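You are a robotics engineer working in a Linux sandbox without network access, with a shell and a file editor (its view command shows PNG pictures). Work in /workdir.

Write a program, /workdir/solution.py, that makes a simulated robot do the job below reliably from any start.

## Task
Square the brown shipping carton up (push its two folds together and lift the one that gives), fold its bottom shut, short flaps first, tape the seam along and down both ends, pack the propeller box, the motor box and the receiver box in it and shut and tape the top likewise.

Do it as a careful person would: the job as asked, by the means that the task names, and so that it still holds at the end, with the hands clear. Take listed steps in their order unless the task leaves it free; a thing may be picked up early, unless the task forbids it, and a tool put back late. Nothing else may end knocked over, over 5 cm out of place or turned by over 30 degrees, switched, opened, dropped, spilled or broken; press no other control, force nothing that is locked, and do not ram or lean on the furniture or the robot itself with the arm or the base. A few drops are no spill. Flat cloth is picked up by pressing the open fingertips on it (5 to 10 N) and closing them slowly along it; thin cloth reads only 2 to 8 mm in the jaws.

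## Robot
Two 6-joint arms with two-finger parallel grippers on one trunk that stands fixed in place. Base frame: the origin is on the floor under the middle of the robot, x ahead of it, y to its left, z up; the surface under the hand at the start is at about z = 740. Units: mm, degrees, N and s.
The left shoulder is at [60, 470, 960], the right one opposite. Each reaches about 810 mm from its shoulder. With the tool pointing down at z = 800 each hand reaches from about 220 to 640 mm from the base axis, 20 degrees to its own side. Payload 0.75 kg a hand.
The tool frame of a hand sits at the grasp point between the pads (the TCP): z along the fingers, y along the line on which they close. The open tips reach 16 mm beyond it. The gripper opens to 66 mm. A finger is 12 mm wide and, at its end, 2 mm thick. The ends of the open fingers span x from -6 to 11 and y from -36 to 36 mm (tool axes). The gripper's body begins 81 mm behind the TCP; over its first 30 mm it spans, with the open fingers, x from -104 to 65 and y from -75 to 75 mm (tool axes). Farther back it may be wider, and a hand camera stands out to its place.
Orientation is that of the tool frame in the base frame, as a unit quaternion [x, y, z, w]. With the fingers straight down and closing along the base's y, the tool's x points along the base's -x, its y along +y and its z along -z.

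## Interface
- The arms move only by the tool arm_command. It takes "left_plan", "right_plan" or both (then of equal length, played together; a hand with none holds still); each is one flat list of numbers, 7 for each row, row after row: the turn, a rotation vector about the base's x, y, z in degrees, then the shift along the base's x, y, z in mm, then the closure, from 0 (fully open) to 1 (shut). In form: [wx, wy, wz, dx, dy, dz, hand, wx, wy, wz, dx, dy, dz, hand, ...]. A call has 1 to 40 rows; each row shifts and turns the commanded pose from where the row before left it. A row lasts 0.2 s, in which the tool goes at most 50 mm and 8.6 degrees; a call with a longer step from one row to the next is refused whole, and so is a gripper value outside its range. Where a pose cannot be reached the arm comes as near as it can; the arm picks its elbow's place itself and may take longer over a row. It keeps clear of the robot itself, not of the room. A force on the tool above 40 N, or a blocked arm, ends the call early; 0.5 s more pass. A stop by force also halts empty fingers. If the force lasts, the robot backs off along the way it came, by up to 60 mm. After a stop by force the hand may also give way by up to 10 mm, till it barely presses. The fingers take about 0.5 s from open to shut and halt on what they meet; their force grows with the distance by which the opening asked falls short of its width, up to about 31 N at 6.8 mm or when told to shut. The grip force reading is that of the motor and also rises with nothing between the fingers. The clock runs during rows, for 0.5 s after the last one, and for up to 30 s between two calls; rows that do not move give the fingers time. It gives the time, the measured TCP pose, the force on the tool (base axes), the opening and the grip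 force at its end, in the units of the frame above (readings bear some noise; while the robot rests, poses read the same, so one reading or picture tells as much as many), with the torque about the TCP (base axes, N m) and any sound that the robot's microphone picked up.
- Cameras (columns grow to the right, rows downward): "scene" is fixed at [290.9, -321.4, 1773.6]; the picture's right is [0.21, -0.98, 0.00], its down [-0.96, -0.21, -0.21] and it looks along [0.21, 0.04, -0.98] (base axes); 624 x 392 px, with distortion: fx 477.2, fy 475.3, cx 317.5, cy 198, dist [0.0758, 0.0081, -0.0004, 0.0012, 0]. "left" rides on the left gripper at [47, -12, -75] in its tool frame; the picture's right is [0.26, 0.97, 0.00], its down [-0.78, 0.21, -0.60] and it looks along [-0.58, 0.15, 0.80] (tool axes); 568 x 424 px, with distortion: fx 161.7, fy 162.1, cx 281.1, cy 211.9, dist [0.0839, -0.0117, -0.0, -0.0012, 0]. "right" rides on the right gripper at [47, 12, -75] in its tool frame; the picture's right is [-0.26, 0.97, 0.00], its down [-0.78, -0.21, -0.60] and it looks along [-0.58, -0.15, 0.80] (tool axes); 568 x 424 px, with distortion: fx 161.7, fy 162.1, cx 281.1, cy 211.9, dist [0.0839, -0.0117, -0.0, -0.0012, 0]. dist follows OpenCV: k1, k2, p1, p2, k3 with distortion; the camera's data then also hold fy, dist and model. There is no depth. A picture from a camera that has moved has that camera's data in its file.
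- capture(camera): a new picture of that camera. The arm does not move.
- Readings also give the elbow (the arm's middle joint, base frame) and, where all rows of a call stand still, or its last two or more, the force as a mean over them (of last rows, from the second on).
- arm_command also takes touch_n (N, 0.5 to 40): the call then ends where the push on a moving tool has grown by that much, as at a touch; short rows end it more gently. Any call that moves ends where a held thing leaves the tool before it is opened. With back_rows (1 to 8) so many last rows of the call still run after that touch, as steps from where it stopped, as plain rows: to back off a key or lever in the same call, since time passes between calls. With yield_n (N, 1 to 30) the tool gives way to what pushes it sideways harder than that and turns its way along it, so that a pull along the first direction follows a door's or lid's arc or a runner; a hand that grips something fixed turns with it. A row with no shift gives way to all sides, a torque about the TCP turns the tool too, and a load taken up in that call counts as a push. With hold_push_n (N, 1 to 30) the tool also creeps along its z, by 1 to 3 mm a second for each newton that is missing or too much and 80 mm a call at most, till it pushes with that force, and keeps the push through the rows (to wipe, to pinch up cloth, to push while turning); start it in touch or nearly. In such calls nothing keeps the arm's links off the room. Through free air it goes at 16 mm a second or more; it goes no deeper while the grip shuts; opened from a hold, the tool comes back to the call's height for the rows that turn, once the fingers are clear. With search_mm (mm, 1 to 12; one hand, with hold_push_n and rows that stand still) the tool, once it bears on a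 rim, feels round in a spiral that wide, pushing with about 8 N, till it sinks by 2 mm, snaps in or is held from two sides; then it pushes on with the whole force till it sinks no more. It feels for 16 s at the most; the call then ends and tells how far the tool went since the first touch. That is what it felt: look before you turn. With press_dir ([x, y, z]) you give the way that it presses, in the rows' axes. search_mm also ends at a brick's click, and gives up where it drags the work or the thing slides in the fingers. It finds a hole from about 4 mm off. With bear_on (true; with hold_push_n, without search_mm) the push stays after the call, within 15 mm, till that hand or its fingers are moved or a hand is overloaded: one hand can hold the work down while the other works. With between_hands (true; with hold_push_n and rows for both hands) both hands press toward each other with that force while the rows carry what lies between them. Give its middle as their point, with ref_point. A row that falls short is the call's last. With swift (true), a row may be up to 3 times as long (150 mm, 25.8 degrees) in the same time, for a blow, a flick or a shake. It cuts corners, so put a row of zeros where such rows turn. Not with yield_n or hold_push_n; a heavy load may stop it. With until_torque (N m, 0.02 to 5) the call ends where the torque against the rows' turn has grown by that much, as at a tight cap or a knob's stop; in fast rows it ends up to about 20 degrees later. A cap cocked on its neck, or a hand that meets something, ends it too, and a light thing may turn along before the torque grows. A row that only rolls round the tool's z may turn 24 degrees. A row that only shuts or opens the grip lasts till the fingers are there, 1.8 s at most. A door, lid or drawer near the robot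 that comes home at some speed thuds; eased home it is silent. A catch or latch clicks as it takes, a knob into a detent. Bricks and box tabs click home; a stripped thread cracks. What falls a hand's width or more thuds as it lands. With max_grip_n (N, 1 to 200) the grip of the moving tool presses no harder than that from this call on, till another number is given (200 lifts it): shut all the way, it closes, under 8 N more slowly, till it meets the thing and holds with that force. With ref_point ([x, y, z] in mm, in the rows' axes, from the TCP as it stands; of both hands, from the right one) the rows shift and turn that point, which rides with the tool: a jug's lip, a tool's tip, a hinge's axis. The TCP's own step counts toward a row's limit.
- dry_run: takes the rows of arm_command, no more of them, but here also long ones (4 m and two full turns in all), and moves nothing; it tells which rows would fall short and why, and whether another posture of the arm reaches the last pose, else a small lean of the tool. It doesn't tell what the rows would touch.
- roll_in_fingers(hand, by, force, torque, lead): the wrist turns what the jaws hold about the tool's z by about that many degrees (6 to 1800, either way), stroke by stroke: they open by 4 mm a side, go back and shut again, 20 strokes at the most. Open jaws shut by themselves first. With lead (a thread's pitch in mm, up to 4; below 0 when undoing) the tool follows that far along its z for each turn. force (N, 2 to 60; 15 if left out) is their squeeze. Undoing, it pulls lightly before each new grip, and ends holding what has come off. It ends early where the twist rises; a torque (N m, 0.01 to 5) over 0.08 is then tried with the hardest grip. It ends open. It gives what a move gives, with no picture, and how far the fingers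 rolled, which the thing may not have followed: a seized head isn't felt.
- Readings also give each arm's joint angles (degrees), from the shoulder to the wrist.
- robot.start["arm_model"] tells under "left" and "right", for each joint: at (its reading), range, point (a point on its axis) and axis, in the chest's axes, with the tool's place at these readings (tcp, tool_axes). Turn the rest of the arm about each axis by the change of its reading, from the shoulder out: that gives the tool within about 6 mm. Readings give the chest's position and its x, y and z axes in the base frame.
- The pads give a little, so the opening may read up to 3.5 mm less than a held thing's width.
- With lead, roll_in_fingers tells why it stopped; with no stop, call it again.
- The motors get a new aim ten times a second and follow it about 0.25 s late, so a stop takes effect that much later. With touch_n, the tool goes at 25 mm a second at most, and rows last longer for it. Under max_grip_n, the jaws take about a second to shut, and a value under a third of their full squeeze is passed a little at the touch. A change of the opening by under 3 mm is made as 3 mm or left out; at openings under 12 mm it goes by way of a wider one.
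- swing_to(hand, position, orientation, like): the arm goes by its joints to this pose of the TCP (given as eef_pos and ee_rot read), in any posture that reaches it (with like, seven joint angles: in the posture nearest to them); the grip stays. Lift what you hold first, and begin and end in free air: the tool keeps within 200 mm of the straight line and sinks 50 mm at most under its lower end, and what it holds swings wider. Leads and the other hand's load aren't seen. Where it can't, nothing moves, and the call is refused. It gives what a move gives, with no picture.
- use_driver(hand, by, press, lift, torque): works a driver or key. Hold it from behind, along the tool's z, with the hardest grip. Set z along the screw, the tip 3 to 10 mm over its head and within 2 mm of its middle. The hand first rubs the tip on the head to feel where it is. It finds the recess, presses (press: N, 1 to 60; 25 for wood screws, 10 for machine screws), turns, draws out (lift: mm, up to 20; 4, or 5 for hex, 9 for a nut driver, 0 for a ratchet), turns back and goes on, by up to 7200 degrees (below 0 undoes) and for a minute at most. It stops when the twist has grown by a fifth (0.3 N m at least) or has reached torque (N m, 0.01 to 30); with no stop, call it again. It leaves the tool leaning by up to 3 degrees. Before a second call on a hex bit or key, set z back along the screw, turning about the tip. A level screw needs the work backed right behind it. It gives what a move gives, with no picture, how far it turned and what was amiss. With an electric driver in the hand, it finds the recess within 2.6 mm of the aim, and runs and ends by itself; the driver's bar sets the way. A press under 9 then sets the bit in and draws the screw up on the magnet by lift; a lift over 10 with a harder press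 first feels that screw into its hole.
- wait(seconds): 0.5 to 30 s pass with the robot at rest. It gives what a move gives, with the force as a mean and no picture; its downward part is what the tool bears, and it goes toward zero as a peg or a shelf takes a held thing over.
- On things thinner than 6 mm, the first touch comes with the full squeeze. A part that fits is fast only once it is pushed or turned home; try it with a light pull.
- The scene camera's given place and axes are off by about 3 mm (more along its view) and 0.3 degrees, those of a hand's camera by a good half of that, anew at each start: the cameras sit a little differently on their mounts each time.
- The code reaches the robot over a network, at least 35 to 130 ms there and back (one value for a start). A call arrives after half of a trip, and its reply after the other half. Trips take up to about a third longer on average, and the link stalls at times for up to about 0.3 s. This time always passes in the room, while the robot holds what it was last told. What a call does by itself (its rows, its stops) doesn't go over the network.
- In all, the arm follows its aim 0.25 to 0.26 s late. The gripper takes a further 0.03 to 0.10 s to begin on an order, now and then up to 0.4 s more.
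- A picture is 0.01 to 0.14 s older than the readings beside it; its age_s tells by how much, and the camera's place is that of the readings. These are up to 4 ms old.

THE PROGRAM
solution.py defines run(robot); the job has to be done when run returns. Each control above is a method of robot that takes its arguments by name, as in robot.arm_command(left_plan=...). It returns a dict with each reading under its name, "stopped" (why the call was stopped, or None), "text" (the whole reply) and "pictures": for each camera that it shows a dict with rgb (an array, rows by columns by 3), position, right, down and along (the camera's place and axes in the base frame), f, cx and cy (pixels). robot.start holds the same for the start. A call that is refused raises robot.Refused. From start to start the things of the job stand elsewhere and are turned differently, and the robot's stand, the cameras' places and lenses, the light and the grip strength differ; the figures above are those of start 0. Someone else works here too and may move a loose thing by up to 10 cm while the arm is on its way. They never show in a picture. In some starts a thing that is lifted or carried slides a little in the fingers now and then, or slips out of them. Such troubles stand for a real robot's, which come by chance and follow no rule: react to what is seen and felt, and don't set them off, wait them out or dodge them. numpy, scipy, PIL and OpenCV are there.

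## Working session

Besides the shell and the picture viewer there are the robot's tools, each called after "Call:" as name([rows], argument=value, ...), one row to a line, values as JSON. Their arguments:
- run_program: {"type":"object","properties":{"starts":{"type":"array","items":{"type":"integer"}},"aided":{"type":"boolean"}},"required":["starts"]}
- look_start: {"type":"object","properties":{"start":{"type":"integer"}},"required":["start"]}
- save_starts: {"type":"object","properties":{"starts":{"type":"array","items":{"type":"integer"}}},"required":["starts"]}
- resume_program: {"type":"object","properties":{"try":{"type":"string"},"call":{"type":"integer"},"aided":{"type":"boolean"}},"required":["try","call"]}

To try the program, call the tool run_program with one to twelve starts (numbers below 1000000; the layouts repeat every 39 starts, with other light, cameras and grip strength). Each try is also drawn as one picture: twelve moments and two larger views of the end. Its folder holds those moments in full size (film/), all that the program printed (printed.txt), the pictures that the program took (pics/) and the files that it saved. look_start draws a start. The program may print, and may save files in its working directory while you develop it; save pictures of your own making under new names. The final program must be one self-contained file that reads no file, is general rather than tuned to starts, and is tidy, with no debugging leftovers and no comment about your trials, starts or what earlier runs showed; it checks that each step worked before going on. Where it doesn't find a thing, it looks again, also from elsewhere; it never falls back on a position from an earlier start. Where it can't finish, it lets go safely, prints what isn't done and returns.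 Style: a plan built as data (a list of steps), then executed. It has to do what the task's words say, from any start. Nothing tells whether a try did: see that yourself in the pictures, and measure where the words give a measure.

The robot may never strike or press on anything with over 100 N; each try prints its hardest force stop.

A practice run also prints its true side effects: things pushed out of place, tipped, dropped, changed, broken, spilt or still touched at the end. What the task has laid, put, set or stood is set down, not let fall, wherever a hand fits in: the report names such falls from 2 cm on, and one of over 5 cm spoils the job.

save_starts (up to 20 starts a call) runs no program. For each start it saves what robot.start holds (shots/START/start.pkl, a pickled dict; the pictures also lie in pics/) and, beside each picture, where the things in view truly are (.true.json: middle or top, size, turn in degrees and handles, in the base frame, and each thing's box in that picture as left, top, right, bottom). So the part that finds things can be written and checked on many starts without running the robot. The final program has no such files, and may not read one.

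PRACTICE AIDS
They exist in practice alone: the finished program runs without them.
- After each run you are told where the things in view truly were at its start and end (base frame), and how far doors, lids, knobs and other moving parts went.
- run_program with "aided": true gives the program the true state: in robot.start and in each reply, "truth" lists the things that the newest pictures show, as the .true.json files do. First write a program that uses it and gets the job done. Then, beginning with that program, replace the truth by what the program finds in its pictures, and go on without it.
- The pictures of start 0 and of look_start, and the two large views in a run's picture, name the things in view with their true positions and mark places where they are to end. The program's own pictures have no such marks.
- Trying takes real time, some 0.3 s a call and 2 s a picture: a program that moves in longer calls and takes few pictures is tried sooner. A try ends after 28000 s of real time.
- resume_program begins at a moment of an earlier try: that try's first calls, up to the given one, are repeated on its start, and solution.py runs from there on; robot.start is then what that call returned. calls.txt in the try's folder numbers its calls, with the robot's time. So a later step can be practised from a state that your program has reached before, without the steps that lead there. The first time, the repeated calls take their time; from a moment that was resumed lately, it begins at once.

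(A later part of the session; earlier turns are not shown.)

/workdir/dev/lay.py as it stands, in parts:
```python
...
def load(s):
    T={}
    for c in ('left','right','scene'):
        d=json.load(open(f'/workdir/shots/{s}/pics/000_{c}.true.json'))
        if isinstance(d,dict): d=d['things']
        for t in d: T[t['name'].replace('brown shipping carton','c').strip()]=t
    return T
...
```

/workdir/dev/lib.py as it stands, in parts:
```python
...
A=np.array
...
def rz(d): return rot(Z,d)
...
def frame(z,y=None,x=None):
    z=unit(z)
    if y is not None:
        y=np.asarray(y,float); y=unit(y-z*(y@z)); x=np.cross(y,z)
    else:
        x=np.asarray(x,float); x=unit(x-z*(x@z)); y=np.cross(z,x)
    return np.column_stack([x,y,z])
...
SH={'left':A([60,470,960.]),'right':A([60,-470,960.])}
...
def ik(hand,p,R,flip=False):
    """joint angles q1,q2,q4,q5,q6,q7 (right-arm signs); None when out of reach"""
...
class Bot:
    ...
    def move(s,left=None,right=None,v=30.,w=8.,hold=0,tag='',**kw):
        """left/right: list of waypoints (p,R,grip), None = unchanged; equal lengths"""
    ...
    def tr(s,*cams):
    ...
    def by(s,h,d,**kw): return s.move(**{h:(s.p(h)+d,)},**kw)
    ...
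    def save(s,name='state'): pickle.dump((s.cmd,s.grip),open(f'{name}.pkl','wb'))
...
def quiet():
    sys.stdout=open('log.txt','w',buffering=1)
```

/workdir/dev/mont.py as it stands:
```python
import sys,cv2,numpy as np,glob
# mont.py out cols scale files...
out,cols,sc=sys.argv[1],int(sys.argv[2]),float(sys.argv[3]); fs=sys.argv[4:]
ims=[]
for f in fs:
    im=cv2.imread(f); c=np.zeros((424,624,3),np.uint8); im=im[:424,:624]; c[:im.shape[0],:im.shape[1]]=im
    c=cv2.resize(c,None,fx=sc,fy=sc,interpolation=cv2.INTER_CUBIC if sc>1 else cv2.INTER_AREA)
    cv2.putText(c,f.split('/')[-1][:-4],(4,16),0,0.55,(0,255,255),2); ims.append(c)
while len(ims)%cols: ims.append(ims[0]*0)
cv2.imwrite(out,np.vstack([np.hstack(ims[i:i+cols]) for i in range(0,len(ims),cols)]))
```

Call:
run_program(starts=[25,3])

```text
start 25: the program ran to its end; ended at 112 s after 70 calls; force stops 0; side effects: none; picture: runs/016_start25/film.png
truly, at the start (base frame, mm): brown shipping carton middle [496.0, -22.0, 742.0], turned -94.0 degrees; propeller box middle [405.0, 236.0, 757.0], turned -135.0 degrees; brown shipping carton inside top [452.0, -19.0, 828.0], turned -94.0 degrees; motor box middle [308.0, 76.0, 760.0], turned -116.0 degrees; receiver box middle [609.0, 184.0, 755.0], turned -19.0 degrees; brown shipping carton left bottom flap middle [409.0, 19.0, 749.0], turned to 0.0 degrees (shut 90.0, open 0.0); brown shipping carton front bottom flap middle [402.0, -16.0, 742.0], turned to 0.0 degrees (shut 90.0, open 0.0); brown shipping carton left wall middle [498.0, 13.0, 749.0], turned to 2.0 degrees (shut 90.0, open 0.0); brown shipping carton back bottom flap middle [391.0, -185.0, 752.0], turned to 0.0 degrees (shut 90.0, open 0.0); brown shipping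 carton back wall middle [485.0, -192.0, 752.0], turned to 178.0 degrees (shut 90.0, open 0.0); brown shipping carton left top flap middle [588.0, 7.0, 749.0], turned to 0.0 degrees (shut 90.0, open 0.0); brown shipping carton front top flap middle [590.0, -29.0, 742.0], turned to 0.0 degrees (shut 90.0, open 0.0)
truly, at the end (base frame, mm): brown shipping carton middle [496.0, -22.0, 742.0], turned -94.0 degrees; propeller box middle [405.0, 236.0, 757.0], turned -135.0 degrees; brown shipping carton inside top [452.0, -19.0, 828.0], turned -94.0 degrees; motor box middle [308.0, 76.0, 760.0], turned -116.0 degrees; receiver box middle [609.0, 184.0, 755.0], turned -19.0 degrees; red tape gun middle [499.0, -507.0, 769.0], turned -9.0 degrees; brown shipping carton back wall middle [485.0, -192.0, 752.0], turned to 178.0 degrees (shut 90.0, open 0.0); brown shipping carton back bottom flap middle [391.0, -185.0, 752.0], turned to 0.0 degrees (shut 90.0, open 0.0); brown shipping carton back top flap middle [578.0, -198.0, 752.0], turned to 0.0 degrees (shut 90.0, open 0.0)
truly, parts that move: brown shipping carton left bottom flap turns from 90 (shut) to 0 (open) degrees: 0 at the start, 0 to 0 on the way, 0 at the end; brown shipping carton front bottom flap turns from 90 (shut) to 0 (open) degrees: 0 at the start, 0 to 0 on the way, 0 at the end; brown shipping carton left wall turns from 90 (shut) to 0 (open) degrees: 2 at the start, 2 to 2 on the way, 2 at the end; brown shipping carton back bottom flap turns from 90 (shut) to 0 (open) degrees: 0 at the start, 0 to 0 on the way, 0 at the end; brown shipping carton back wall turns from 90 (shut) to 0 (open) degrees: 178 at the start, 178 to 178 on the way, 178 at the end; brown shipping carton left top flap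 turns from 90 (shut) to 0 (open) degrees: 0 at the start, 0 to 0 on the way, 0 at the end; brown shipping carton front top flap turns from 90 (shut) to 0 (open) degrees: 0 at the start, 0 to 0 on the way, 0 at the end; brown shipping carton back top flap turns from 90 (shut) to 0 (open) degrees: 0 at the start, 0 to 0 on the way, 0 at the end

start 3: the program ran to its end; ended at 111 s after 70 calls; force stops 0; side effects: none; picture: runs/016_start3/film.png
truly, at the start (base frame, mm): brown shipping carton middle [435.0, -105.0, 742.0], turned -90.0 degrees; propeller box middle [366.0, 231.0, 757.0], turned 173.0 degrees; brown shipping carton inside top [390.0, -105.0, 828.0], turned -90.0 degrees; motor box middle [383.0, 107.0, 760.0], turned 136.0 degrees; receiver box middle [547.0, 195.0, 755.0], turned 80.0 degrees; brown shipping carton back bottom flap middle [341.0, -275.0, 752.0], turned to 0.0 degrees (shut 90.0, open 0.0); brown shipping carton back wall middle [435.0, -275.0, 752.0], turned to 178.0 degrees (shut 90.0, open 0.0); brown shipping carton front bottom flap middle [341.0, -105.0, 742.0], turned to 0.0 degrees (shut 90.0, open 0.0); brown shipping carton left bottom flap middle [345.0, -70.0, 749.0], turned to 0.0 degrees (shut 90.0, open 0.0); brown shipping carton left wall middle [435.0, -70.0, 749.0], turned to 2.0 degrees (shut 90.0, open 0.0); brown shipping carton back top flap middle [529.0, -275.0, 752.0], turned to 0.0 degrees (shut 90.0, open 0.0); brown shipping carton front top flap middle [529.0, -105.0, 742.0], turned to 0.0 degrees (shut 90.0, open 0.0); brown shipping carton left top flap middle [525.0, -70.0, 749.0], turned to 0.0 degrees (shut 90.0, open 0.0); red tape gun middle [454.0, -546.0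, 769.0], turned 10.0 degrees
truly, at the end (base frame, mm): brown shipping carton middle [435.0, -105.0, 742.0], turned -90.0 degrees; propeller box middle [366.0, 231.0, 757.0], turned 173.0 degrees; brown shipping carton inside top [390.0, -105.0, 828.0], turned -90.0 degrees; motor box middle [383.0, 107.0, 760.0], turned 136.0 degrees; receiver box middle [547.0, 195.0, 755.0], turned 80.0 degrees; brown shipping carton back bottom flap middle [341.0, -275.0, 752.0], turned to 0.0 degrees (shut 90.0, open 0.0); brown shipping carton back wall middle [435.0, -275.0, 752.0], turned to 178.0 degrees (shut 90.0, open 0.0); brown shipping carton front bottom flap middle [341.0, -105.0, 742.0], turned to 0.0 degrees (shut 90.0, open 0.0); brown shipping carton back top flap middle [529.0, -275.0, 752.0], turned to 0.0 degrees (shut 90.0, open 0.0); brown shipping carton left bottom flap middle [345.0, -70.0, 749.0], turned to 0.0 degrees (shut 90.0, open 0.0); brown shipping carton left wall middle [435.0, -70.0, 749.0], turned to 2.0 degrees (shut 90.0, open 0.0); brown shipping carton front top flap middle [529.0, -105.0, 742.0], turned to 0.0 degrees (shut 90.0, open 0.0); brown shipping carton left top flap middle [525.0, -70.0, 749.0], turned to 0.0 degrees (shut 90.0, open 0.0); red tape gun middle [454.0, -546.0, 769.0], turned 10.0 degrees; leaflet middle [814.0, -190.0, 873.0], turned -90.0 degrees
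truly, parts that move: brown shipping carton back bottom flap turns from 90 (shut) to 0 (open) degrees: 0 at the start, 0 to 0 on the way, 0 at the end; brown shipping carton back wall turns from 90 (shut) to 0 (open) degrees: 178 at the start, 178 to 178 on the way, 178 at the end; brown shipping carton front bottom flap turns from 90 (shut) to 0 (open) degrees: 0 at the start, 0 to 0 on the way, 0 at the end; brown shipping carton left bottom flap turns from 90 (shut) to 0 (open) degrees: 0 at the start, 0 to 0 on the way, 0 at the end; brown shipping carton left wall turns from 90 (shut) to 0 (open) degrees: 2 at the start, 2 to 2 on the way, 2 at the end; brown shipping carton back top flap turns from 90 (shut) to 0 (open) degrees: 0 at the start, 0 to 0 on the way, 0 at the end; brown shipping carton front top flap turns from 90 (shut) to 0 (open) degrees: 0 at the start, 0 to 0 on the way, 0 at the end; brown shipping carton left top flap turns from 90 (shut) to 0 (open) degrees: 0 at the start, 0 to 0 on the way, 0 at the end
```

```bash
cd /workdir; cat runs/016_start*/log.txt | head; cat > dev/fric.py <<'EOF'
import sys; sys.path.insert(0,'/workdir/dev')
from lib import *
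import importlib.util
print('mpl',importlib.util.find_spec('matplotlib'), 'numba',importlib.util.find_spec('numba'),'mujoco',importlib.util.find_spec('mujoco'))
im=np.full((4*220,6*250,3),255,np.uint8)
r=0
for s in (25,3):
    D=pickle.load(open(f'runs/016_start{s}/D.pkl','rb'))
    for h in SH:
        qc=A([ik(h,*d[h][0]) for d in D]); qm=A([ik(h,*d[h][1]) for d in D])
        e=(qm-qc)[1:]; dq=np.diff(qm,axis=0)
        print(s,h)
        for j in range(6):
            up=dq[:,j]>.5; dn=dq[:,j]<-.5
            print('  q',j,'up %.2f %.2f  down %.2f %.2f'%(e[up,j].mean(),e[up,j].std(),e[dn,j].mean(),e[dn,j].std()))
            cv2.line(im,(j*250,r*220+110),(j*250+245,r*220+110),(200,200,200)); cv2.line(im,(j*250+125,r*220),(j*250+125,r*220+215),(200,200,200))
            for a,b_ in zip(dq[:,j],e[:,j]): cv2.circle(im,(int(j*250+125+np.arcsinh(a*2)*22),int(r*220+110-b_*70)),2,(0,0,200),-1)
        r+=1
cv2.imwrite('v/a.png',im)
EOF
python3 dev/fric.py
```

```text
25 left
  q 0 up 0.11 0.47  down 0.31 0.48
  q 1 up -0.84 0.41  down 0.13 0.58
  q 2 up -0.35 0.53  down 0.46 0.48
  q 3 up -0.07 0.95  down 0.28 0.74
  q 4 up 0.32 0.39  down 0.86 0.41
  q 5 up -0.11 0.60  down 0.05 0.72
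25 right
  q 0 up -0.32 0.35  down -0.26 0.37
  q 1 up -0.65 0.39  down 0.36 0.76
  q 2 up -0.43 0.54  down 0.28 0.48
  q 3 up 0.42 0.57  down 0.76 0.56
  q 4 up 0.42 0.60  down 0.89 0.64
  q 5 up -0.18 0.58  down -0.07 0.68
3 left
  q 0 up 0.11 0.38  down 0.43 0.35
  q 1 up -0.26 0.41  down 0.75 0.69
  q 2 up -0.79 0.69  down -0.19 0.82
  q 3 up -0.68 0.68  down -0.31 0.62
  q 4 up 0.56 0.63  down 0.67 0.67
  q 5 up 0.14 0.62  down 0.66 0.59
3 right
  q 0 up -0.63 0.45  down -0.33 0.50
  q 1 up -0.51 0.40  down 0.53 0.67
  q 2 up -0.70 0.51  down 0.44 0.59
  q 3 up -0.09 0.60  down 0.56 0.69
  q 4 up 0.04 0.68  down 0.91 0.56
  q 5 up -0.73 0.73  down -0.36 0.76
```

View /workdir/v/a.png

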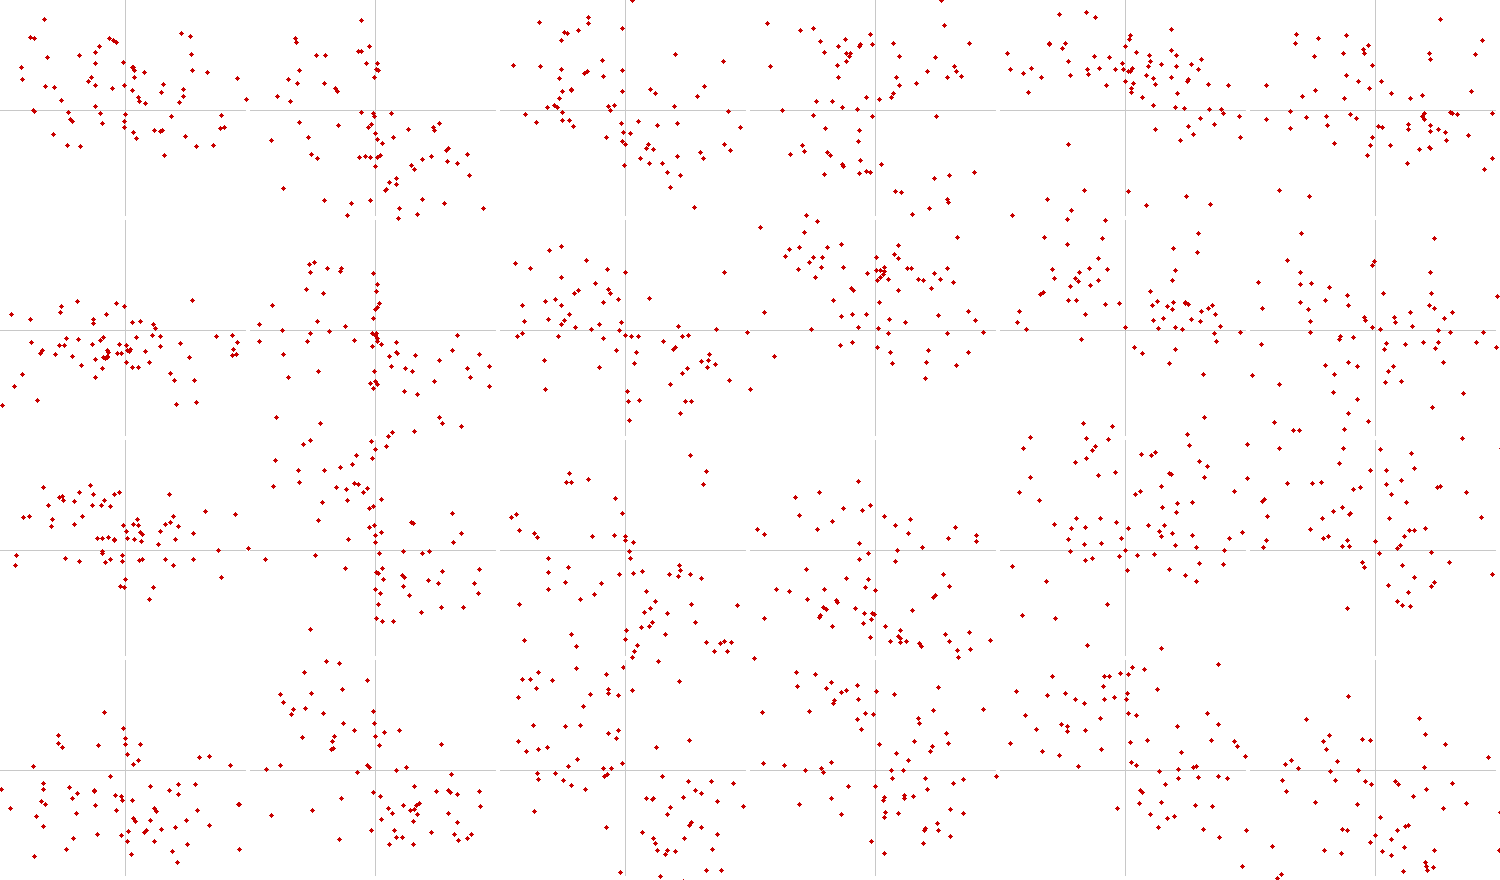

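```bash
cd /workdir; cat > dev/fric.py <<'EOF'
import sys; sys.path.insert(0,'/workdir/dev')
from lib import *
np.set_printoptions(precision=2)
for s in (25,):
    D=pickle.load(open(f'runs/016_start{s}/D.pkl','rb'))
    for h in ('right',):
        qc=A([ik(h,*d[h][0]) for d in D]); qm=A([ik(h,*d[h][1]) for d in D])
        for i in range(1,41):
            if i%5==1: print()
            qj=A(D[i][h][2])[[0,1,3,4,5,6]]
            print(np.round(qm[i]).astype(int),'dq',np.round(qm[i]-qm[i-1],1),'e',qm[i]-qc[i],'j-m',np.round(qj-qm[i],1))
EOF
python3 dev/fric.py | cut -c1-200
```

```text
[ -3 -23 129  -6  63 -20] dq [-64.9 -46.7  74.9  -5.7 -40.7 -81. ] e [-1.08  0.08 -0.85  1.63  1.64 -1.64] j-m [-0.   0.   0.1 -0.  -0.1 -0.1]
[-17 -15 119   5  67 -44] dq [-13.4   8.4  -9.7  10.7   4.1 -24.5] e [-1.01 -0.29 -0.44  1.33  1.9  -1.32] j-m [ 0.1  0.1 -0.1 -0.1 -0.   0. ]
[-10 -15 110   9  79 -30] dq [ 6.5  0.1 -9.3  3.7 12.4 14. ] e [-1.03  0.38 -0.85  0.81  1.79 -0.9 ] j-m [-0.  -0.   0.   0.1 -0.  -0. ]
[ -8 -17 113   5  76 -27] dq [ 2.5 -2.2  3.1 -3.3 -2.8  3.4] e [-1.06  0.88 -1.2   1.54  1.7  -1.1 ] j-m [-0.1  0.   0.   0.   0.1 -0. ]
[ -9 -17 113   6  79 -26] dq [-0.9  0.2  0.2  0.5  2.2  0.8] e [-0.68 -0.21 -0.48  1.08  1.16 -0.74] j-m [ 0.  -0.   0.  -0.1  0.1  0. ]

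[26 28 76 -2 93 -1] dq [ 34.7  44.9 -36.8  -7.9  14.7  24.8] e [-0.28 -0.81  0.95  1.17 -0.05 -0.17] j-m [-0.   0.  -0.1  0.   0.1 -0.1]
[25 29 72 -5 97 -6] dq [-1.1  0.4 -4.5 -2.7  3.8 -4.6] e [-0.21 -0.38  0.35  1.04  0.38  0.12] j-m [ 0.  -0.   0.1 -0.  -0.  -0. ]
[24 29 71 -4 98 -7] dq [-0.4  0.4 -0.6  0.2  0.8 -1.2] e [-0.31 -0.52  0.39  0.84  0.35 -0.14] j-m [ 0.  -0.1  0.1 -0.1 -0.1 -0. ]
[ 24  30  69  -4 100  -7] dq [ 0.   1.3 -2.5  0.2  2.1  0.5] e [-0.47 -0.59  0.53  0.9   0.29 -0.52] j-m [ 0.   0.   0.1  0.   0.  -0.1]
[ 27  41  45   5 113  -7] dq [  3.   10.4 -23.9   9.   13.1  -0.3] e [-0.2  -0.08  0.12  0.68  0.35  0.18] j-m [-0.   0.1 -0.2  0.   0.1 -0.1]

[  9  -7 109  22  80  58] dq [-18.  -47.5  64.3  17.6 -33.3  65. ] e [ 0.15 -0.16 -0.03 -0.32  0.11  0.48] j-m [-0.1 -0.  -0.   0.1 -0.1 -0.1]
[ 11  -7 109  22  83  61] dq [ 1.2 -0.1 -0.4 -0.6  3.4  3.1] e [-0.09 -0.77  0.52 -0.17  0.    0.82] j-m [ 0.   0.1 -0.1 -0.  -0.  -0. ]
[ 10  -1 104  22  86  61] dq [-1.   5.4 -4.6  0.3  2.5  0.2] e [ 0.09 -1.33  0.75 -0.05 -0.27  0.51] j-m [ 0.   0.   0.  -0.1  0.   0.1]
[  5 -17 115  18  85  65] dq [ -4.5 -15.9  10.8  -4.6  -0.5   3.3] e [ 0.33 -0.35 -0.54  0.    0.36  0.53] j-m [-0.1  0.  -0.   0.1  0.  -0.1]
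[  5 -17 115  18  86  65] dq [-0.2 -0.   0.   0.4  1.1 -0. ] e [ 0.38 -0.84 -0.08 -0.32  0.4   0.98] j-m [ 0.   0.1 -0.   0.   0.1 -0.1]

[ 38  29  82 -27  89  -1] dq [ 32.8  46.4 -33.4 -44.9   2.5 -65.5] e [-0.36 -0.52 -0.09  1.47  0.85 -0.65] j-m [-0.  -0.  -0.1  0.   0.  -0.1]
[ 37  29  82 -27  88  -1] dq [-0.7  0.   0.1  0.1 -0.4 -0.4] e [-0.14 -0.07 -0.88  0.84  0.87 -0.99] j-m [ 0.1  0.1 -0.  -0.  -0.  -0.1]
[ 42  24  97 -33  78  12] dq [  4.6  -5.5  15.5  -6.2 -10.3  13.4] e [-0.4   0.58 -0.5   1.39  0.53 -1.55] j-m [-0.1 -0.   0.1  0.  -0.1 -0.1]
[ 43  21 100 -33  76  11] dq [ 1.2 -2.5  2.5  0.1 -2.3 -1.6] e [-0.23  0.52 -0.25  0.7   0.43 -0.89] j-m [-0.1 -0.   0.   0.1  0.1 -0.1]
[ 43  21 100 -32  76  12] dq [ 0.3 -0.1  0.3  0.6 -0.1  1.3] e [-0.54 -0.24 -0.33  1.21  0.38 -1.76] j-m [ 0.   0.1 -0.   0.   0.1 -0.1]

[  1  -5 116   2  45  46] dq [-42.5 -25.8  16.1  34.5 -30.3  34.1] e [ 0.22  0.34  0.01 -0.03  0.27 -0.04] j-m [ 0.1  0.1 -0.1  0.   0.1 -0.1]
[  1  -5 117   3  44  46] dq [-0.  -0.1  0.7  0.9 -1.7  0.1] e [ 0.33 -0.06  0.46  0.11 -0.13  0.  ] j-m [-0.   0.  -0.1 -0.   0.1 -0.2]
[  2  -3 109   2  52  51] dq [ 0.8  1.7 -7.8 -1.6  8.8  4.5] e [-0.08 -0.92  1.14  0.42 -0.63 -0.01] j-m [ 0.1  0.  -0.1  0.1  0.1 -0.1]
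[  2  -2 109   1  53  52] dq [ 0.3  0.9 -0.4 -0.2  0.4  0.9] e [-0.11 -0.87  0.86  0.22 -0.34 -0.21] j-m [ 0.1  0.1 -0.1 -0.   0.2 -0. ]
[  3  -2 108   1  55  53] dq [ 0.9  0.1 -0.2 -0.4  1.9  1.2] e [ 0.02  0.32  0.44  0.03 -0.49  0.26] j-m [-0.  -0.  -0.1  0.1  0.1 -0.1]

[ 19 -19 119  11  74  59] dq [ 15.9 -16.4  10.9  10.2  19.6   5.9] e [-0.09 -0.01 -0.43 -0.51  0.05  0.16] j-m [-0.   0.1 -0.   0.1  0.1 -0.1]
[ 18 -19 121  14  73  54] dq [-0.5 -0.9  1.9  2.8 -0.8 -4.5] e [ 0.22  0.05 -0.77 -0.3   0.7   0.67] j-m [ 0.  -0.   0.   0.1  0.1 -0.1]
[ 14 -25 125  13  76  47] dq [-4.6 -5.4  3.4 -1.1  2.2 -7.2] e [ 0.26 -0.17 -0.62  0.19  0.4   0.66] j-m [ 0.   0.1 -0.1 -0.   0.  -0.1]
[ 13 -25 125  13  77  47] dq [-1.  -0.5 -0.1  0.1  1.1 -0.1] e [ 0.16 -0.15  0.11  0.03  0.02  0.03] j-m [-0.  -0.1  0.   0.1  0.  -0.1]
[ 12 -27 121  13  81  51] dq [-0.6 -1.9 -3.9  0.4  3.9  3.8] e [-0.11 -0.02  0.14  0.15  0.39 -0.27] j-m [ 0.1  0.  -0.1 -0.   0.1  0.1]

[52  2 94 -2 78  6] dq [ 40.4  28.9 -26.9 -14.9  -2.4 -44.2] e [-0.35 -0.35 -0.05  1.04  0.74 -0.21] j-m [ 0.  -0.   0.1  0.1 -0.1 -0.1]
[50 -2 98 -1 75  4] dq [-2.7 -3.9  4.   0.6 -3.3 -2.3] e [-0.37  0.96 -1.02  1.02  1.22 -0.51] j-m [-0.   0.   0.1 -0.1 -0.  -0.1]
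[49 -2 98  0 74  3] dq [-0.9 -0.   0.4  1.2 -0.6 -1.5] e [-0.42  0.81 -1.01  0.88  1.3  -0.63] j-m [ 0.1 -0.1  0.  -0.1 -0.   0. ]
[49 -2 97  0 75  2] dq [ 0.   0.6 -1.1  0.   0.7 -0.4] e [-0.22 -0.33  0.01  0.85  0.54 -0.53] j-m [-0.1  0.  -0.   0.1  0.1 -0.1]
[48 -1 96  0 74  1] dq [-0.6  0.6 -0.6  0.  -0.7 -0.7] e [-0.4  -0.32 -0.12  1.04  1.03 -0.46] j-m [ 0.  -0.1  0.1  0.  -0.   0. ]

[31 18 78 24 82  9] dq [-17.4  19.1 -18.1  23.9   7.6   7.7] e [-0.18 -0.68  0.88  0.14  0.12 -0.03] j-m [-0.   0.  -0.  -0.   0.1 -0. ]
[29 22 74 25 84  4] dq [-1.8  3.7 -4.5  1.   2.4 -4.8] e [-0.51 -0.73  1.2   0.88  0.03 -0.04] j-m [ 0.   0.  -0.  -0.1  0.1  0. ]
[29 23 68 22 90  9] dq [ 0.2  1.5 -6.  -2.8  5.2  4.4] e [-0.54 -0.36  0.43  0.89  0.15 -0.18] j-m [-0.1  0.   0.   0.1  0.1 -0.2]
[29 24 68 22 88  8] dq [ 0.1  0.6 -0.2 -0.2 -1.2 -0.8] e [-0.27 -0.18 -0.29  0.81  0.63  0.35] j-m [ 0.   0.1 -0.1 -0.   0.1  0. ]
[30 24 69 21 87  9] dq [ 0.5  0.1  1.4 -1.  -1.4  0.5] e [-0.31  0.65 -0.16  0.9   0.22  0.11] j-m [-0.  -0.   0.  -0.   0.1 -0.1]
```

```bash
cd /workdir; cat > dev/fric.py <<'EOF'
import sys; sys.path.insert(0,'/workdir/dev')
from lib import *
from scipy.optimize import least_squares
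np.set_printoptions(precision=2)
im=np.full((4*220,6*250,3),255,np.uint8); r=0
for s in (25,3):
    D=pickle.load(open(f'runs/016_start{s}/D.pkl','rb'))
    for h in SH:
        qm=A([ik(h,*d[h][1]) for d in D]); dq=np.diff(qm,axis=0); m=abs(dq)>.4
        # gravity lever terms
        lev=[]
        for d,q in zip(D,qm):
            p,R=d[h][1]; w=p-HAND*R[:,2]; rad=A([math.cos(math.radians(q[0])),math.sin(math.radians(q[0])),0])
            lev.append([(w-SH[h])@rad/300,math.sin(math.radians(q[1]+q[2])),R[:,2]@rad])
        lev=A(lev)[1:]
        def err(x):
            qc=A([ik(h,d[h][0][0]+x[:3],d[h][0][1]@Rot.from_rotvec(np.radians(x[3:6])).as_matrix()) for d in D])
            return (qm-qc)[1:]
        def f(x):
            e=err(x)+np.sign(dq)*x[6:12]-x[12:18]
            return np.r_[(e*m).ravel(),x[:3]*.01,x[12:]*.1]
        o=least_squares(f,np.zeros(18),loss='soft_l1',f_scale=.3); x=o.x
        res=o.fun[:m.size].reshape(m.shape)
        print(s,h,'t',x[:3],'E',x[3:6],'db',x[6:12],'off',x[12:18],'\n    res',np.sqrt((res**2).sum(0)/m.sum(0)))
        e=err(x)-x[12:18]
        for j in range(6):
            cv2.line(im,(j*250,r*220+110),(j*250+245,r*220+110),(200,200,200)); cv2.line(im,(j*250+125,r*220),(j*250+125,r*220+215),(200,200,200))
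            for a,b_ in zip(dq[:,j],e[:,j]): cv2.circle(im,(int(j*250+125+np.arcsinh(a*2)*22),int(r*220+110-b_*70)),2,(0,0,200),-1)
        r+=1
cv2.imwrite('v/a.png',im)
EOF
python3 dev/fric.py | cut -c1-200
```

```text
25 left t [1.02 0.49 8.4 ] E [ 0.71 -0.96 -0.04] db [0.12 0.45 0.41 0.17 0.27 0.21] off [ 0.09  0.54  0.66 -0.   -0.08 -0.  ] 
    res [0.18 0.31 0.28 0.19 0.24 0.25]
25 right t [-0.87  0.74  7.47] E [-1.11 -0.6   0.07] db [0.05 0.57 0.38 0.22 0.22 0.16] off [-0.06  0.77  0.21 -0.14  0.2  -0.  ] 
    res [0.15 0.43 0.31 0.25 0.23 0.24]
3 left t [ 0.83 -1.3   8.88] E [ 1.06 -0.61  0.05] db [0.17 0.61 0.48 0.28 0.17 0.21] off [ 0.05  0.99  0.44  0.05 -0.21 -0.  ] 
    res [0.14 0.33 0.37 0.19 0.23 0.23]
3 right t [ 2.12 -0.81  8.65] E [-0.63 -0.85 -0.08] db [0.15 0.6  0.54 0.23 0.35 0.13] off [-0.1   0.65  0.83  0.09 -0.4   0.  ] 
    res [0.28 0.46 0.34 0.22 0.27 0.38]
```

```bash
cd /workdir; cat > solution.py <<'EOF'
import sys; sys.path.insert(0,'/workdir/dev')
from lib import *
def run(robot):
    quiet(); b=Bot(robot)
    u=rz(-94)@X; n=np.cross(Z,u); c=A([496,-22,0.])
    P=lambda a,d,z: c+a*u+d*n+z*Z
    s,k=math.sin(math.radians(25)),math.cos(math.radians(25))
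    RR=frame(n*s-Z*k,y=-n)
    w=66; g=0
    tip=lambda p,R,w: p-R[:,2]*16-R[:,1]*w/2*-1*-1
    RL=frame(u*0.6+n*0.3-Z*0.74,x=[-1,0,0])
    b.move(left=(P(68,-25,880),RL,1),right=(tip(P(165,-160,880),RR,w),RR,g),tag=None)
    b.move(left=(P(68,-25,775),),right=(tip(P(170,-143,755),RR,w),))
    b.move(left=(P(68,-25,738),),right=(tip(P(170,-140,733),RR,w),),v=3); b.tr('right')
    b.by('right',Z*5,v=3)
    for g in (0.3,0.45,0.6):
        b.move(right=(None,None,g),hold=2); b.tr('right')
    for i in range(6):
        b.by('right',Z*8+n*3,v=4); b.tr('right')
EOF
```

```text
(no output)
```

Call:
run_program(starts=[25], aided=true)

```text
start 25: the program ran to its end; ended at 20 s after 23 calls; force stops 0; side effects: spares carton back is still touched; spares carton back bottom is still touched; picture: runs/017_start25/film.png
truly, at the start (base frame, mm): brown shipping carton middle [496.0, -22.0, 742.0], turned -94.0 degrees; propeller box middle [405.0, 236.0, 757.0], turned -135.0 degrees; brown shipping carton inside top [452.0, -19.0, 828.0], turned -94.0 degrees; motor box middle [308.0, 76.0, 760.0], turned -116.0 degrees; receiver box middle [609.0, 184.0, 755.0], turned -19.0 degrees; brown shipping carton left bottom flap middle [409.0, 19.0, 749.0], turned to 0.0 degrees (shut 90.0, open 0.0); brown shipping carton front bottom flap middle [402.0, -16.0, 742.0], turned to 0.0 degrees (shut 90.0, open 0.0); brown shipping carton left wall middle [498.0, 13.0, 749.0], turned to 2.0 degrees (shut 90.0, open 0.0); brown shipping carton back bottom flap middle [391.0, -185.0, 752.0], turned to 0.0 degrees (shut 90.0, open 0.0); brown shipping carton back wall middle [485.0, -192.0, 752.0], turned to 178.0 degrees (shut 90.0, open 0.0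); brown shipping carton left top flap middle [588.0, 7.0, 749.0], turned to 0.0 degrees (shut 90.0, open 0.0); brown shipping carton front top flap middle [590.0, -29.0, 742.0], turned to 0.0 degrees (shut 90.0, open 0.0)
truly, at the end (base frame, mm): brown shipping carton middle [501.0, -24.0, 742.0], turned -92.0 degrees; propeller box middle [405.0, 236.0, 757.0], turned -135.0 degrees; brown shipping carton inside top [457.0, -22.0, 829.0], turned -92.0 degrees; motor box middle [308.0, 76.0, 760.0], turned -116.0 degrees; receiver box middle [609.0, 184.0, 755.0], turned -19.0 degrees; brown shipping carton back bottom flap middle [405.0, -191.0, 769.0], turned to -23.4 degrees (shut 90.0, open 0.0); brown shipping carton right bottom flap middle [405.0, -226.0, 745.0], turned to -0.0 degrees (shut 90.0, open 0.0); brown shipping carton front bottom flap middle [408.0, -21.0, 742.0], turned to 0.1 degrees (shut 90.0, open 0.0); brown shipping carton left wall middle [502.0, 11.0, 749.0], turned to 2.0 degrees (shut 90.0, open 0.0); brown shipping carton back wall middle [496.0, -194.0, 752.0], turned to 178.0 degrees (shut 90.0, open 0.0); brown shipping carton left bottom flap middle [413.0, 14.0, 749.0], turned to 0.0 degrees (shut 90.0, open 0.0); brown shipping carton front top flap middle [595.0, -27.0, 742.0], turned to 0.0 degrees (shut 90.0, open 0.0); brown shipping carton left top flap middle [592.0, 8.0, 749.0], turned to 0.0 degrees (shut 90.0, open 0.0); brown shipping carton back top flap middle [589.0, -197.0, 752.0], turned to 0.0 degrees (shut 90.0, open 0.0); leaflet middle [750.0, -143.0, 873.0], turned -94.0 degrees; red tape gun middle [499.0, -507.0, 769.0], turned -9.0 degrees
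truly, parts that move: brown shipping carton left bottom flap turns from 90 (shut) to 0 (open) degrees: 0 at the start, 0 to 0 on the way, 0 at the end; brown shipping carton front bottom flap turns from 90 (shut) to 0 (open) degrees: 0 at the start, 0 to 0.1 on the way, 0.1 at the end; brown shipping carton left wall turns from 90 (shut) to 0 (open) degrees: 2 at the start, 2 to 2 on the way, 2 at the end; brown shipping carton back bottom flap turns from 90 (shut) to 0 (open) degrees: 0 at the start, -23.4 to 0 on the way, -23.4 at the end; brown shipping carton back wall turns from 90 (shut) to 0 (open) degrees: 178 at the start, 178 to 178 on the way, 178 at the end; brown shipping carton left top flap turns from 90 (shut) to 0 (open) degrees: 0 at the start, 0 to 0 on the way, 0 at the end; brown shipping carton front top flap turns from 90 (shut) to 0 (open) degrees: 0 at the start, 0 to 0 on the way, 0 at the end; brown shipping carton back top flap turns from 90 (shut) to 0 (open) degrees: 0 at the start, 0 to 0 on the way, 0 at the end
```

```bash
cd /workdir; dev/L; d=$(ls -d runs/*|tail -1); python3 dev/mont.py v/a.png 3 .8 $(ls $d/pics/*.png | grep -v /000 | grep -v scene|head -6)
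```

```text
/workdir/runs/017_start25
[4.5]   
    l p[465.  -82.9 771.3] e[-1.3  5.2 -3.7] er[0.5 0.2 0.3] F[-4.7  4.9  4.2] T[ 170  150 -160] w0.0 g18.8
    r p[ 361.6 -184.8  789.6] e[-3.  -1.6  6.2] er[0.2 1.5 0.2] F[0.7 1.8 2.7] T[-150   40 -150] w65.9 g0.1
[7.7]   
    l p[470.1 -91.  757.6] e[ 3.8 -2.9 19.6] er[-1.8 -1.1  1. ] F[-7.1  7.7 17. ] T[  70  210 -200] w0.0 g18.0
    r p[ 362.8 -186.5  768.6] e[-4.8 -3.1  7.2] er[-0.2  1.5  0.5] F[-3.8 -3.5 10.3] T[-150  380  -60] w65.9 g0.0
    truth [499.0, -26.0, 742.0] -94.0 0 BBF=0.0 fBF=0.1 LBF=0.0 BTF=0.0 fTF=0.0 LTF=0.0 BW=178.0 LW=2.0
[8.7]   
    r p[ 362.6 -186.5  768.5] e[-5.  -3.1  2.1] er[-0.1  1.7  0.5] F[-0.7 -0.8  1.7] T[50 40 70] w65.5 g0.1
[10.1]   
    r p[ 363.3 -186.8  768.7] e[-4.3 -3.4  2.3] er[-0.1  1.5  0.3] F[0.2 0.5 0.4] T[ 10  40 -70] w46.4 g0.1
    truth [499.0, -26.0, 742.0] -94.0 0 BBF=0.0 fBF=0.1 LBF=0.0 BTF=0.0 fTF=0.0 LTF=0.0 BW=178.0 LW=2.0
[11.5]   
    r p[ 362.4 -186.9  768.2] e[-5.2 -3.5  1.8] er[-0.   1.7  0.3] F[-0.4  0.8 -0.4] T[-190  -10  -70] w36.7 g0.3
    truth [499.0, -26.0, 742.0] -93.0 0 BBF=-0.5 fBF=0.1 LBF=0.0 BTF=0.0 fTF=0.0 LTF=0.0 BW=178.0 LW=2.0
[13.0]   
    r p[ 361.6 -186.6  767.8] e[-6.  -3.2  1.4] er[-0.1  1.7  0.2] F[-2.  -1.3  0.7] T[200  90 -10] w27.3 g1.1
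    truth [501.0, -24.0, 742.0] -93.0 0 BBF=-1.6 fBF=0.1 LBF=0.0 RBF=-0.0 BTF=0.0 fTF=0.0 LTF=0.0 BW=178.0 LW=2.0
[14.2]   
    r p[ 360.9 -189.6  767.9] e[-9.7 -6.  -6.5] er[-0.9  2.3  0.6] F[-0.9  1.3 -6.8] T[180 -40 130] w26.9 g0.7
    truth [501.0, -24.0, 742.0] -93.0 0 BBF=-1.3 fBF=0.1 LBF=0.0 BTF=0.0 fTF=0.0 LTF=0.0 BW=178.0 LW=2.0
[15.5]   
    r p[ 361.4 -189.6  773.9] e[-12.2  -5.7  -8.5] er[-1.1  2.5  0.6] F[ -1.5   1.8 -10. ] T[180 -30 160] w26.9 g0.8
    truth [501.0, -24.0, 742.0] -93.0 0 BBF=-5.0 fBF=0.1 LBF=0.0 RBF=-0.0 BTF=0.0 fTF=0.0 LTF=0.0 BW=178.0 LW=2.0
[16.7]   
    r p[ 363.1 -189.9  779.6] e[-13.5  -5.8 -10.8] er[-1.   2.9  0.4] F[ -1.9   2.4 -10. ] T[230 -10 110] w27.7 g1.8
    truth [501.0, -24.0, 742.0] -93.0 0 BBF=-8.7 fBF=0.1 LBF=0.0 RBF=-0.0 BTF=0.0 fTF=0.0 LTF=0.0 BW=178.0 LW=2.0
[17.9]   
    r p[ 364.5 -190.2  786.6] e[-15.   -5.9 -11.8] er[-1.2  3.1  0.5] F[ -2.5   1.1 -11.8] T[250 -50 100] w27.7 g2.0
    truth [501.0, -24.0, 742.0] -92.0 0 BBF=-13.3 fBF=0.1 LBF=0.0 RBF=-0.0 BTF=0.0 fTF=0.0 LTF=0.0 BW=178.0 LW=2.0
[19.2]   
    r p[ 367.8 -190.7  793.8] e[-14.7  -6.2 -12.6] er[-1.3  3.2  0.5] F[ -2.5   2.  -11.2] T[240 -40 120] w27.7 g1.7
    truth [501.0, -24.0, 742.0] -92.0 0 BBF=-18.3 fBF=0.1 LBF=0.0 RBF=-0.0 BTF=0.0 fTF=0.0 LTF=0.0 BW=178.0 LW=2.0
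[20.4]   
    r p[ 370.7 -190.8  800.5] e[-14.8  -6.1 -13.9] er[-1.4  3.3  0.5] F[ -2.9   1.  -11.8] T[210 -90 100] w27.7 g2.4
    truth [501.0, -24.0, 742.0] -92.0 0 BBF=-23.3 fBF=0.1 LBF=0.0 RBF=-0.0 BTF=0.0 fTF=0.0 LTF=0.0 BW=178.0 LW=2.0
```

View /workdir/v/a.png

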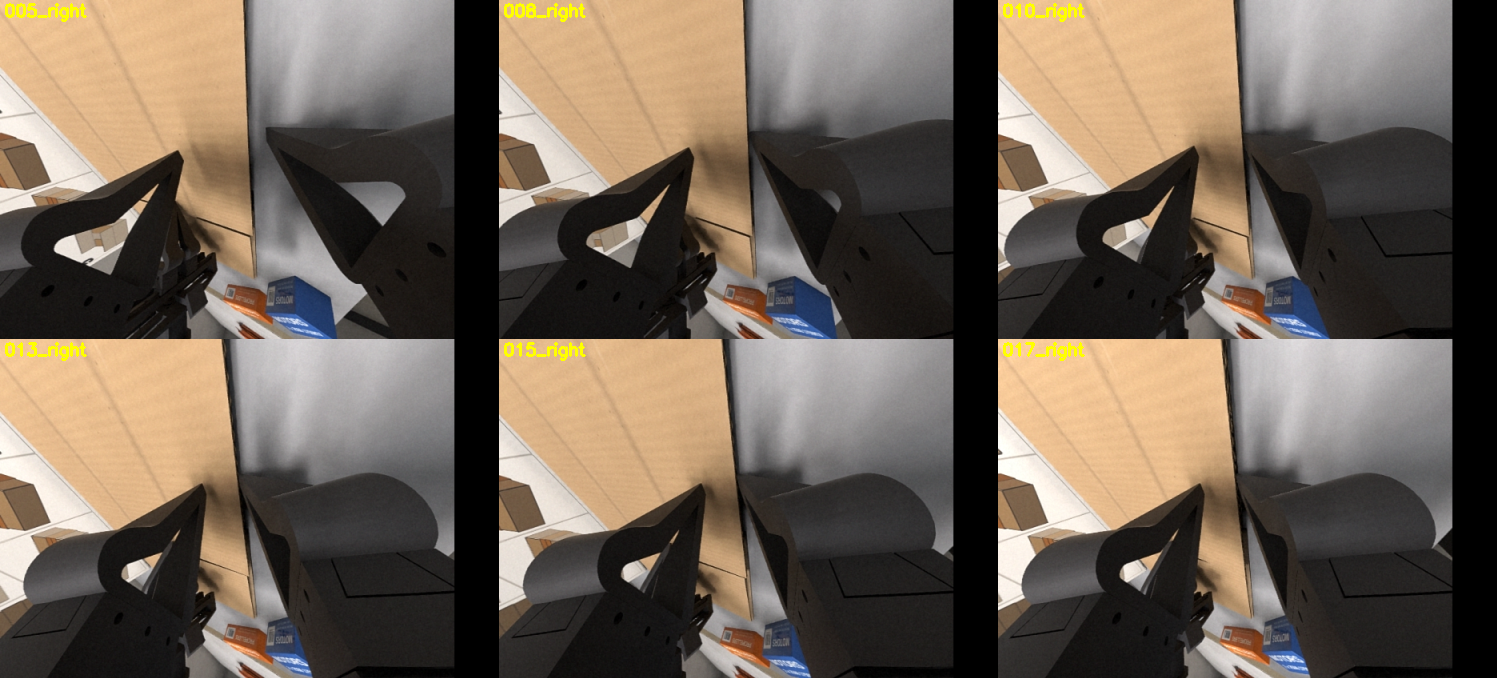

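```bash
cd /workdir
cat > solution.py <<'EOF'
import sys; sys.path.insert(0,'/workdir/dev')
from lib import *
cs=lambda a:(math.cos(math.radians(a)),math.sin(math.radians(a)))
def run(robot):
    quiet(); b=Bot(robot)
    u=rz(-94)@X; n=np.cross(Z,u); c=A([496,-22,0.])
    P=lambda a,d,z: c+a*u+d*n+z*Z
    k,s=cs(25)
    RR=frame(n*s-Z*k,y=-n)
    w=66; g=0
    tip=lambda p,R,w: p-R[:,2]*16-R[:,1]*w/2
    RL=frame(u*0.6+n*0.3-Z*0.74,x=[-1,0,0])
    b.move(left=(P(68,-25,880),RL,1),right=(tip(P(165,-160,880),RR,w),RR,g),tag=None)
    b.move(left=(P(68,-25,775),),right=(tip(P(170,-143,755),RR,w),),tag=None)
    b.move(left=(P(68,-25,738),),right=(tip(P(170,-140,733),RR,w),),v=3,tag=None)
    b.by('right',Z*5,v=3,tag=None)
    b.move(right=(None,None,.6),hold=3,tag=None)
    b.by('right',Z*40+n*15,v=4); b.tr('right')
    b.by('right',-n*45-Z*20,v=6); b.tr('right')
    c=A([501,-24,0.]); u=rz(-92)@X; n=np.cross(Z,u)
    F=lambda a,r,f: P(a,-51-r*cs(f)[0],752+r*cs(f)[1])
    b.move(right=(tip(P(170,-150,748),RR,27),),v=6)
    b.move(right=(tip(P(170,-125,750),RR,27),),v=6); b.tr('right')
    for f,r in ((30,76),(45,68),(55,60),(65,52)):
        b.move(right=(tip(F(170,r,f),RR,27)+Z*6+n*8,),v=6); b.tr('right')
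    b.move(right=(F(170,66,65),None,1),hold=3); b.tr('right','scene')
    b.move(left=(P(68,-25,850),)); b.tr('scene'); b.save()
EOF
```

```text
(no output)
```

Call:
run_program(starts=[25], aided=true)

```text
start 25: the program ran to its end; ended at 28 s after 25 calls; force stops 0; side effects: none; picture: runs/018_start25/film.png
truly, at the start (base frame, mm): brown shipping carton middle [496.0, -22.0, 742.0], turned -94.0 degrees; propeller box middle [405.0, 236.0, 757.0], turned -135.0 degrees; brown shipping carton inside top [452.0, -19.0, 828.0], turned -94.0 degrees; motor box middle [308.0, 76.0, 760.0], turned -116.0 degrees; receiver box middle [609.0, 184.0, 755.0], turned -19.0 degrees; brown shipping carton left bottom flap middle [409.0, 19.0, 749.0], turned to 0.0 degrees (shut 90.0, open 0.0); brown shipping carton front bottom flap middle [402.0, -16.0, 742.0], turned to 0.0 degrees (shut 90.0, open 0.0); brown shipping carton left wall middle [498.0, 13.0, 749.0], turned to 2.0 degrees (shut 90.0, open 0.0); brown shipping carton back bottom flap middle [391.0, -185.0, 752.0], turned to 0.0 degrees (shut 90.0, open 0.0); brown shipping carton back wall middle [485.0, -192.0, 752.0], turned to 178.0 degrees (shut 90.0, open 0.0); brown shipping carton left top flap middle [588.0, 7.0, 749.0], turned to 0.0 degrees (shut 90.0, open 0.0); brown shipping carton front top flap middle [590.0, -29.0, 742.0], turned to 0.0 degrees (shut 90.0, open 0.0)
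truly, at the end (base frame, mm): brown shipping carton middle [497.0, -19.0, 742.0], turned -90.0 degrees; propeller box middle [405.0, 236.0, 757.0], turned -135.0 degrees; brown shipping carton inside top [452.0, -20.0, 828.0], turned -90.0 degrees; motor box middle [308.0, 76.0, 760.0], turned -116.0 degrees; receiver box middle [609.0, 184.0, 755.0], turned -19.0 degrees; brown shipping carton back bottom flap middle [404.0, -190.0, 754.0], turned to -3.8 degrees (shut 90.0, open 0.0); brown shipping carton back wall middle [498.0, -189.0, 752.0], turned to 178.0 degrees (shut 90.0, open 0.0); brown shipping carton front bottom flap middle [403.0, -20.0, 742.0], turned to 0.1 degrees (shut 90.0, open 0.0); brown shipping carton left wall middle [497.0, 16.0, 749.0], turned to 2.0 degrees (shut 90.0, open 0.0); brown shipping carton left bottom flap middle [407.0, 15.0, 749.0], turned to 0.0 degrees (shut 90.0, open 0.0); brown shipping carton front top flap middle [591.0, -19.0, 742.0], turned to 0.0 degrees (shut 90.0, open 0.0); brown shipping carton left top flap middle [586.0, 16.0, 749.0], turned to 0.0 degrees (shut 90.0, open 0.0); brown shipping carton back top flap middle [592.0, -189.0, 752.0], turned to 0.0 degrees (shut 90.0, open 0.0); leaflet middle [750.0, -143.0, 873.0], turned -94.0 degrees; red tape gun middle [499.0, -507.0, 769.0], turned -9.0 degrees
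truly, parts that move: brown shipping carton left bottom flap turns from 90 (shut) to 0 (open) degrees: 0 at the start, 0 to 0 on the way, 0 at the end; brown shipping carton front bottom flap turns from 90 (shut) to 0 (open) degrees: 0 at the start, 0 to 0.1 on the way, 0.1 at the end; brown shipping carton left wall turns from 90 (shut) to 0 (open) degrees: 2 at the start, 2 to 2 on the way, 2 at the end; brown shipping carton back bottom flap turns from 90 (shut) to 0 (open) degrees: 0 at the start, -17.7 to 0 on the way, -3.8 at the end; brown shipping carton back wall turns from 90 (shut) to 0 (open) degrees: 178 at the start, 178 to 178 on the way, 178 at the end; brown shipping carton left top flap turns from 90 (shut) to 0 (open) degrees: 0 at the start, 0 to 0 on the way, 0 at the end; brown shipping carton front top flap turns from 90 (shut) to 0 (open) degrees: 0 at the start, 0 to 0 on the way, 0 at the end; brown shipping carton back top flap turns from 90 (shut) to 0 (open) degrees: 0 at the start, 0 to 0 on the way, 0 at the end
```

```bash
cd /workdir; dev/L; d=$(ls -d runs/*|tail -1); python3 dev/mont.py v/a.png 3 .8 $(ls $d/pics/*.png | grep -v /000 |tail -6); tail -3 $d/calls.txt
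```

```text
/workdir/runs/018_start25
[13.0]   
    r p[ 368.4 -190.1  792. ] e[-14.1  -5.6 -14.4] er[-1.4  3.3  0.7] F[ -3.4   1.  -12.9] T[230 -50  70] w27.7 g2.2
    truth [501.0, -24.0, 742.0] -92.0 0 BBF=-17.7 fBF=0.1 LBF=0.0 RBF=-0.0 BTF=0.0 fTF=0.0 LTF=0.0 BW=178.0 LW=2.0
[15.4]   
    r p[ 334.2 -185.7  784.7] e[-3.4 -4.4 -1.7] er[-0.5  1.9  0.1] F[ 3.6  7.1 -4.1] T[-180   30 -170] w26.5 g0.0
    truth [501.0, -24.0, 742.0] -92.0 0 BBF=-2.4 fBF=0.1 LBF=0.0 RBF=-0.0 BTF=0.0 fTF=0.0 LTF=0.0 BW=178.0 LW=2.0
[16.8]   
    r p[ 347.  -192.2  773.9] e[-3.6 -3.2  5.7] er[0.3 1.4 0.4] F[-1.8 -0.3  4.9] T[-210   30 -160] w26.5 g0.1
[18.4]   
    r p[ 364.5 -193.2  771.8] e[-11.1  -3.3   1.6] er[-0.2  2.   0.7] F[-9.5 -7.   3. ] T[140  60 170] w27.3 g1.9
    truth [502.0, -23.0, 742.0] -91.0 0 BBF=-1.0 fBF=0.1 LBF=0.0 BTF=0.0 fTF=0.0 LTF=0.0 BW=178.0 LW=2.0
[20.8]   
    r p[ 384.  -198.6  808.6] e[-7.8 -8.1 -7.6] er[-0.9  2.6  0.5] F[-0.2  1.  -7.4] T[ 200 -100  170] w26.5 g0.2
    truth [499.0, -22.0, 742.0] -89.0 0 BBF=-3.8 fBF=0.1 LBF=0.0 BTF=0.0 fTF=0.0 LTF=0.0 BW=178.0 LW=2.0
[22.3]   
    r p[ 402.8 -197.5  821.4] e[-6.7 -6.4 -4.9] er[-0.6  2.3  0.4] F[-0.8 -1.  -5.6] T[ 160 -110  110] w26.5 g0.0
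    truth [499.0, -22.0, 742.0] -89.0 0 BBF=-3.8 fBF=0.1 LBF=0.0 BTF=0.0 fTF=0.0 LTF=0.0 BW=178.0 LW=2.0
[23.5]   
    r p[ 418.  -196.5  829.9] e[-5.2 -4.9  2.5] er[0.2 1.6 0.4] F[-5.7 -5.   2.6] T[ 160 -100  140] w26.5 g0.2
    truth [499.0, -22.0, 742.0] -89.0 0 BBF=-3.8 fBF=0.1 LBF=0.0 BTF=0.0 fTF=0.0 LTF=0.0 BW=178.0 LW=2.0
[24.7]   
    r p[ 430.7 -196.2  827.5] e[-4.9 -4.2  2.2] er[0.2 1.6 0.4] F[-5.9 -5.3  0.6] T[ 140 -140  150] w26.5 g0.1
    truth [499.0, -22.0, 742.0] -89.0 0 BBF=-3.8 fBF=0.1 LBF=0.0 BTF=0.0 fTF=0.0 LTF=0.0 BW=178.0 LW=2.0
[26.1]   
    r p[ 412.9 -193.6  816. ] e[-3.3 -2.5  4.2] er[0.  1.5 0.3] F[1.1 1.5 2.7] T[-160  150 -170] w0.0 g18.0
    truth [499.0, -22.0, 742.0] -89.0 0 BBF=-3.8 fBF=0.1 LBF=0.0 BTF=0.0 fTF=0.0 LTF=0.0 BW=178.0 LW=2.0
[27.6]   
    l p[468.2 -85.1 822.8] e[ -5.4   6.  -27.2] er[1.6 1.1 0.3] F[ 0.3 -0.4 -5.8] T[-160 -150  120] w0.0 g18.1
    truth [497.0, -19.0, 742.0] -90.0 0 BBF=-3.8 fBF=0.1 LBF=0.0 BTF=0.0 fTF=0.0 LTF=0.0 BW=178.0 LW=2.0
23 26.2 s capture
24 27.6 s arm_command
25 27.7 s capture
```

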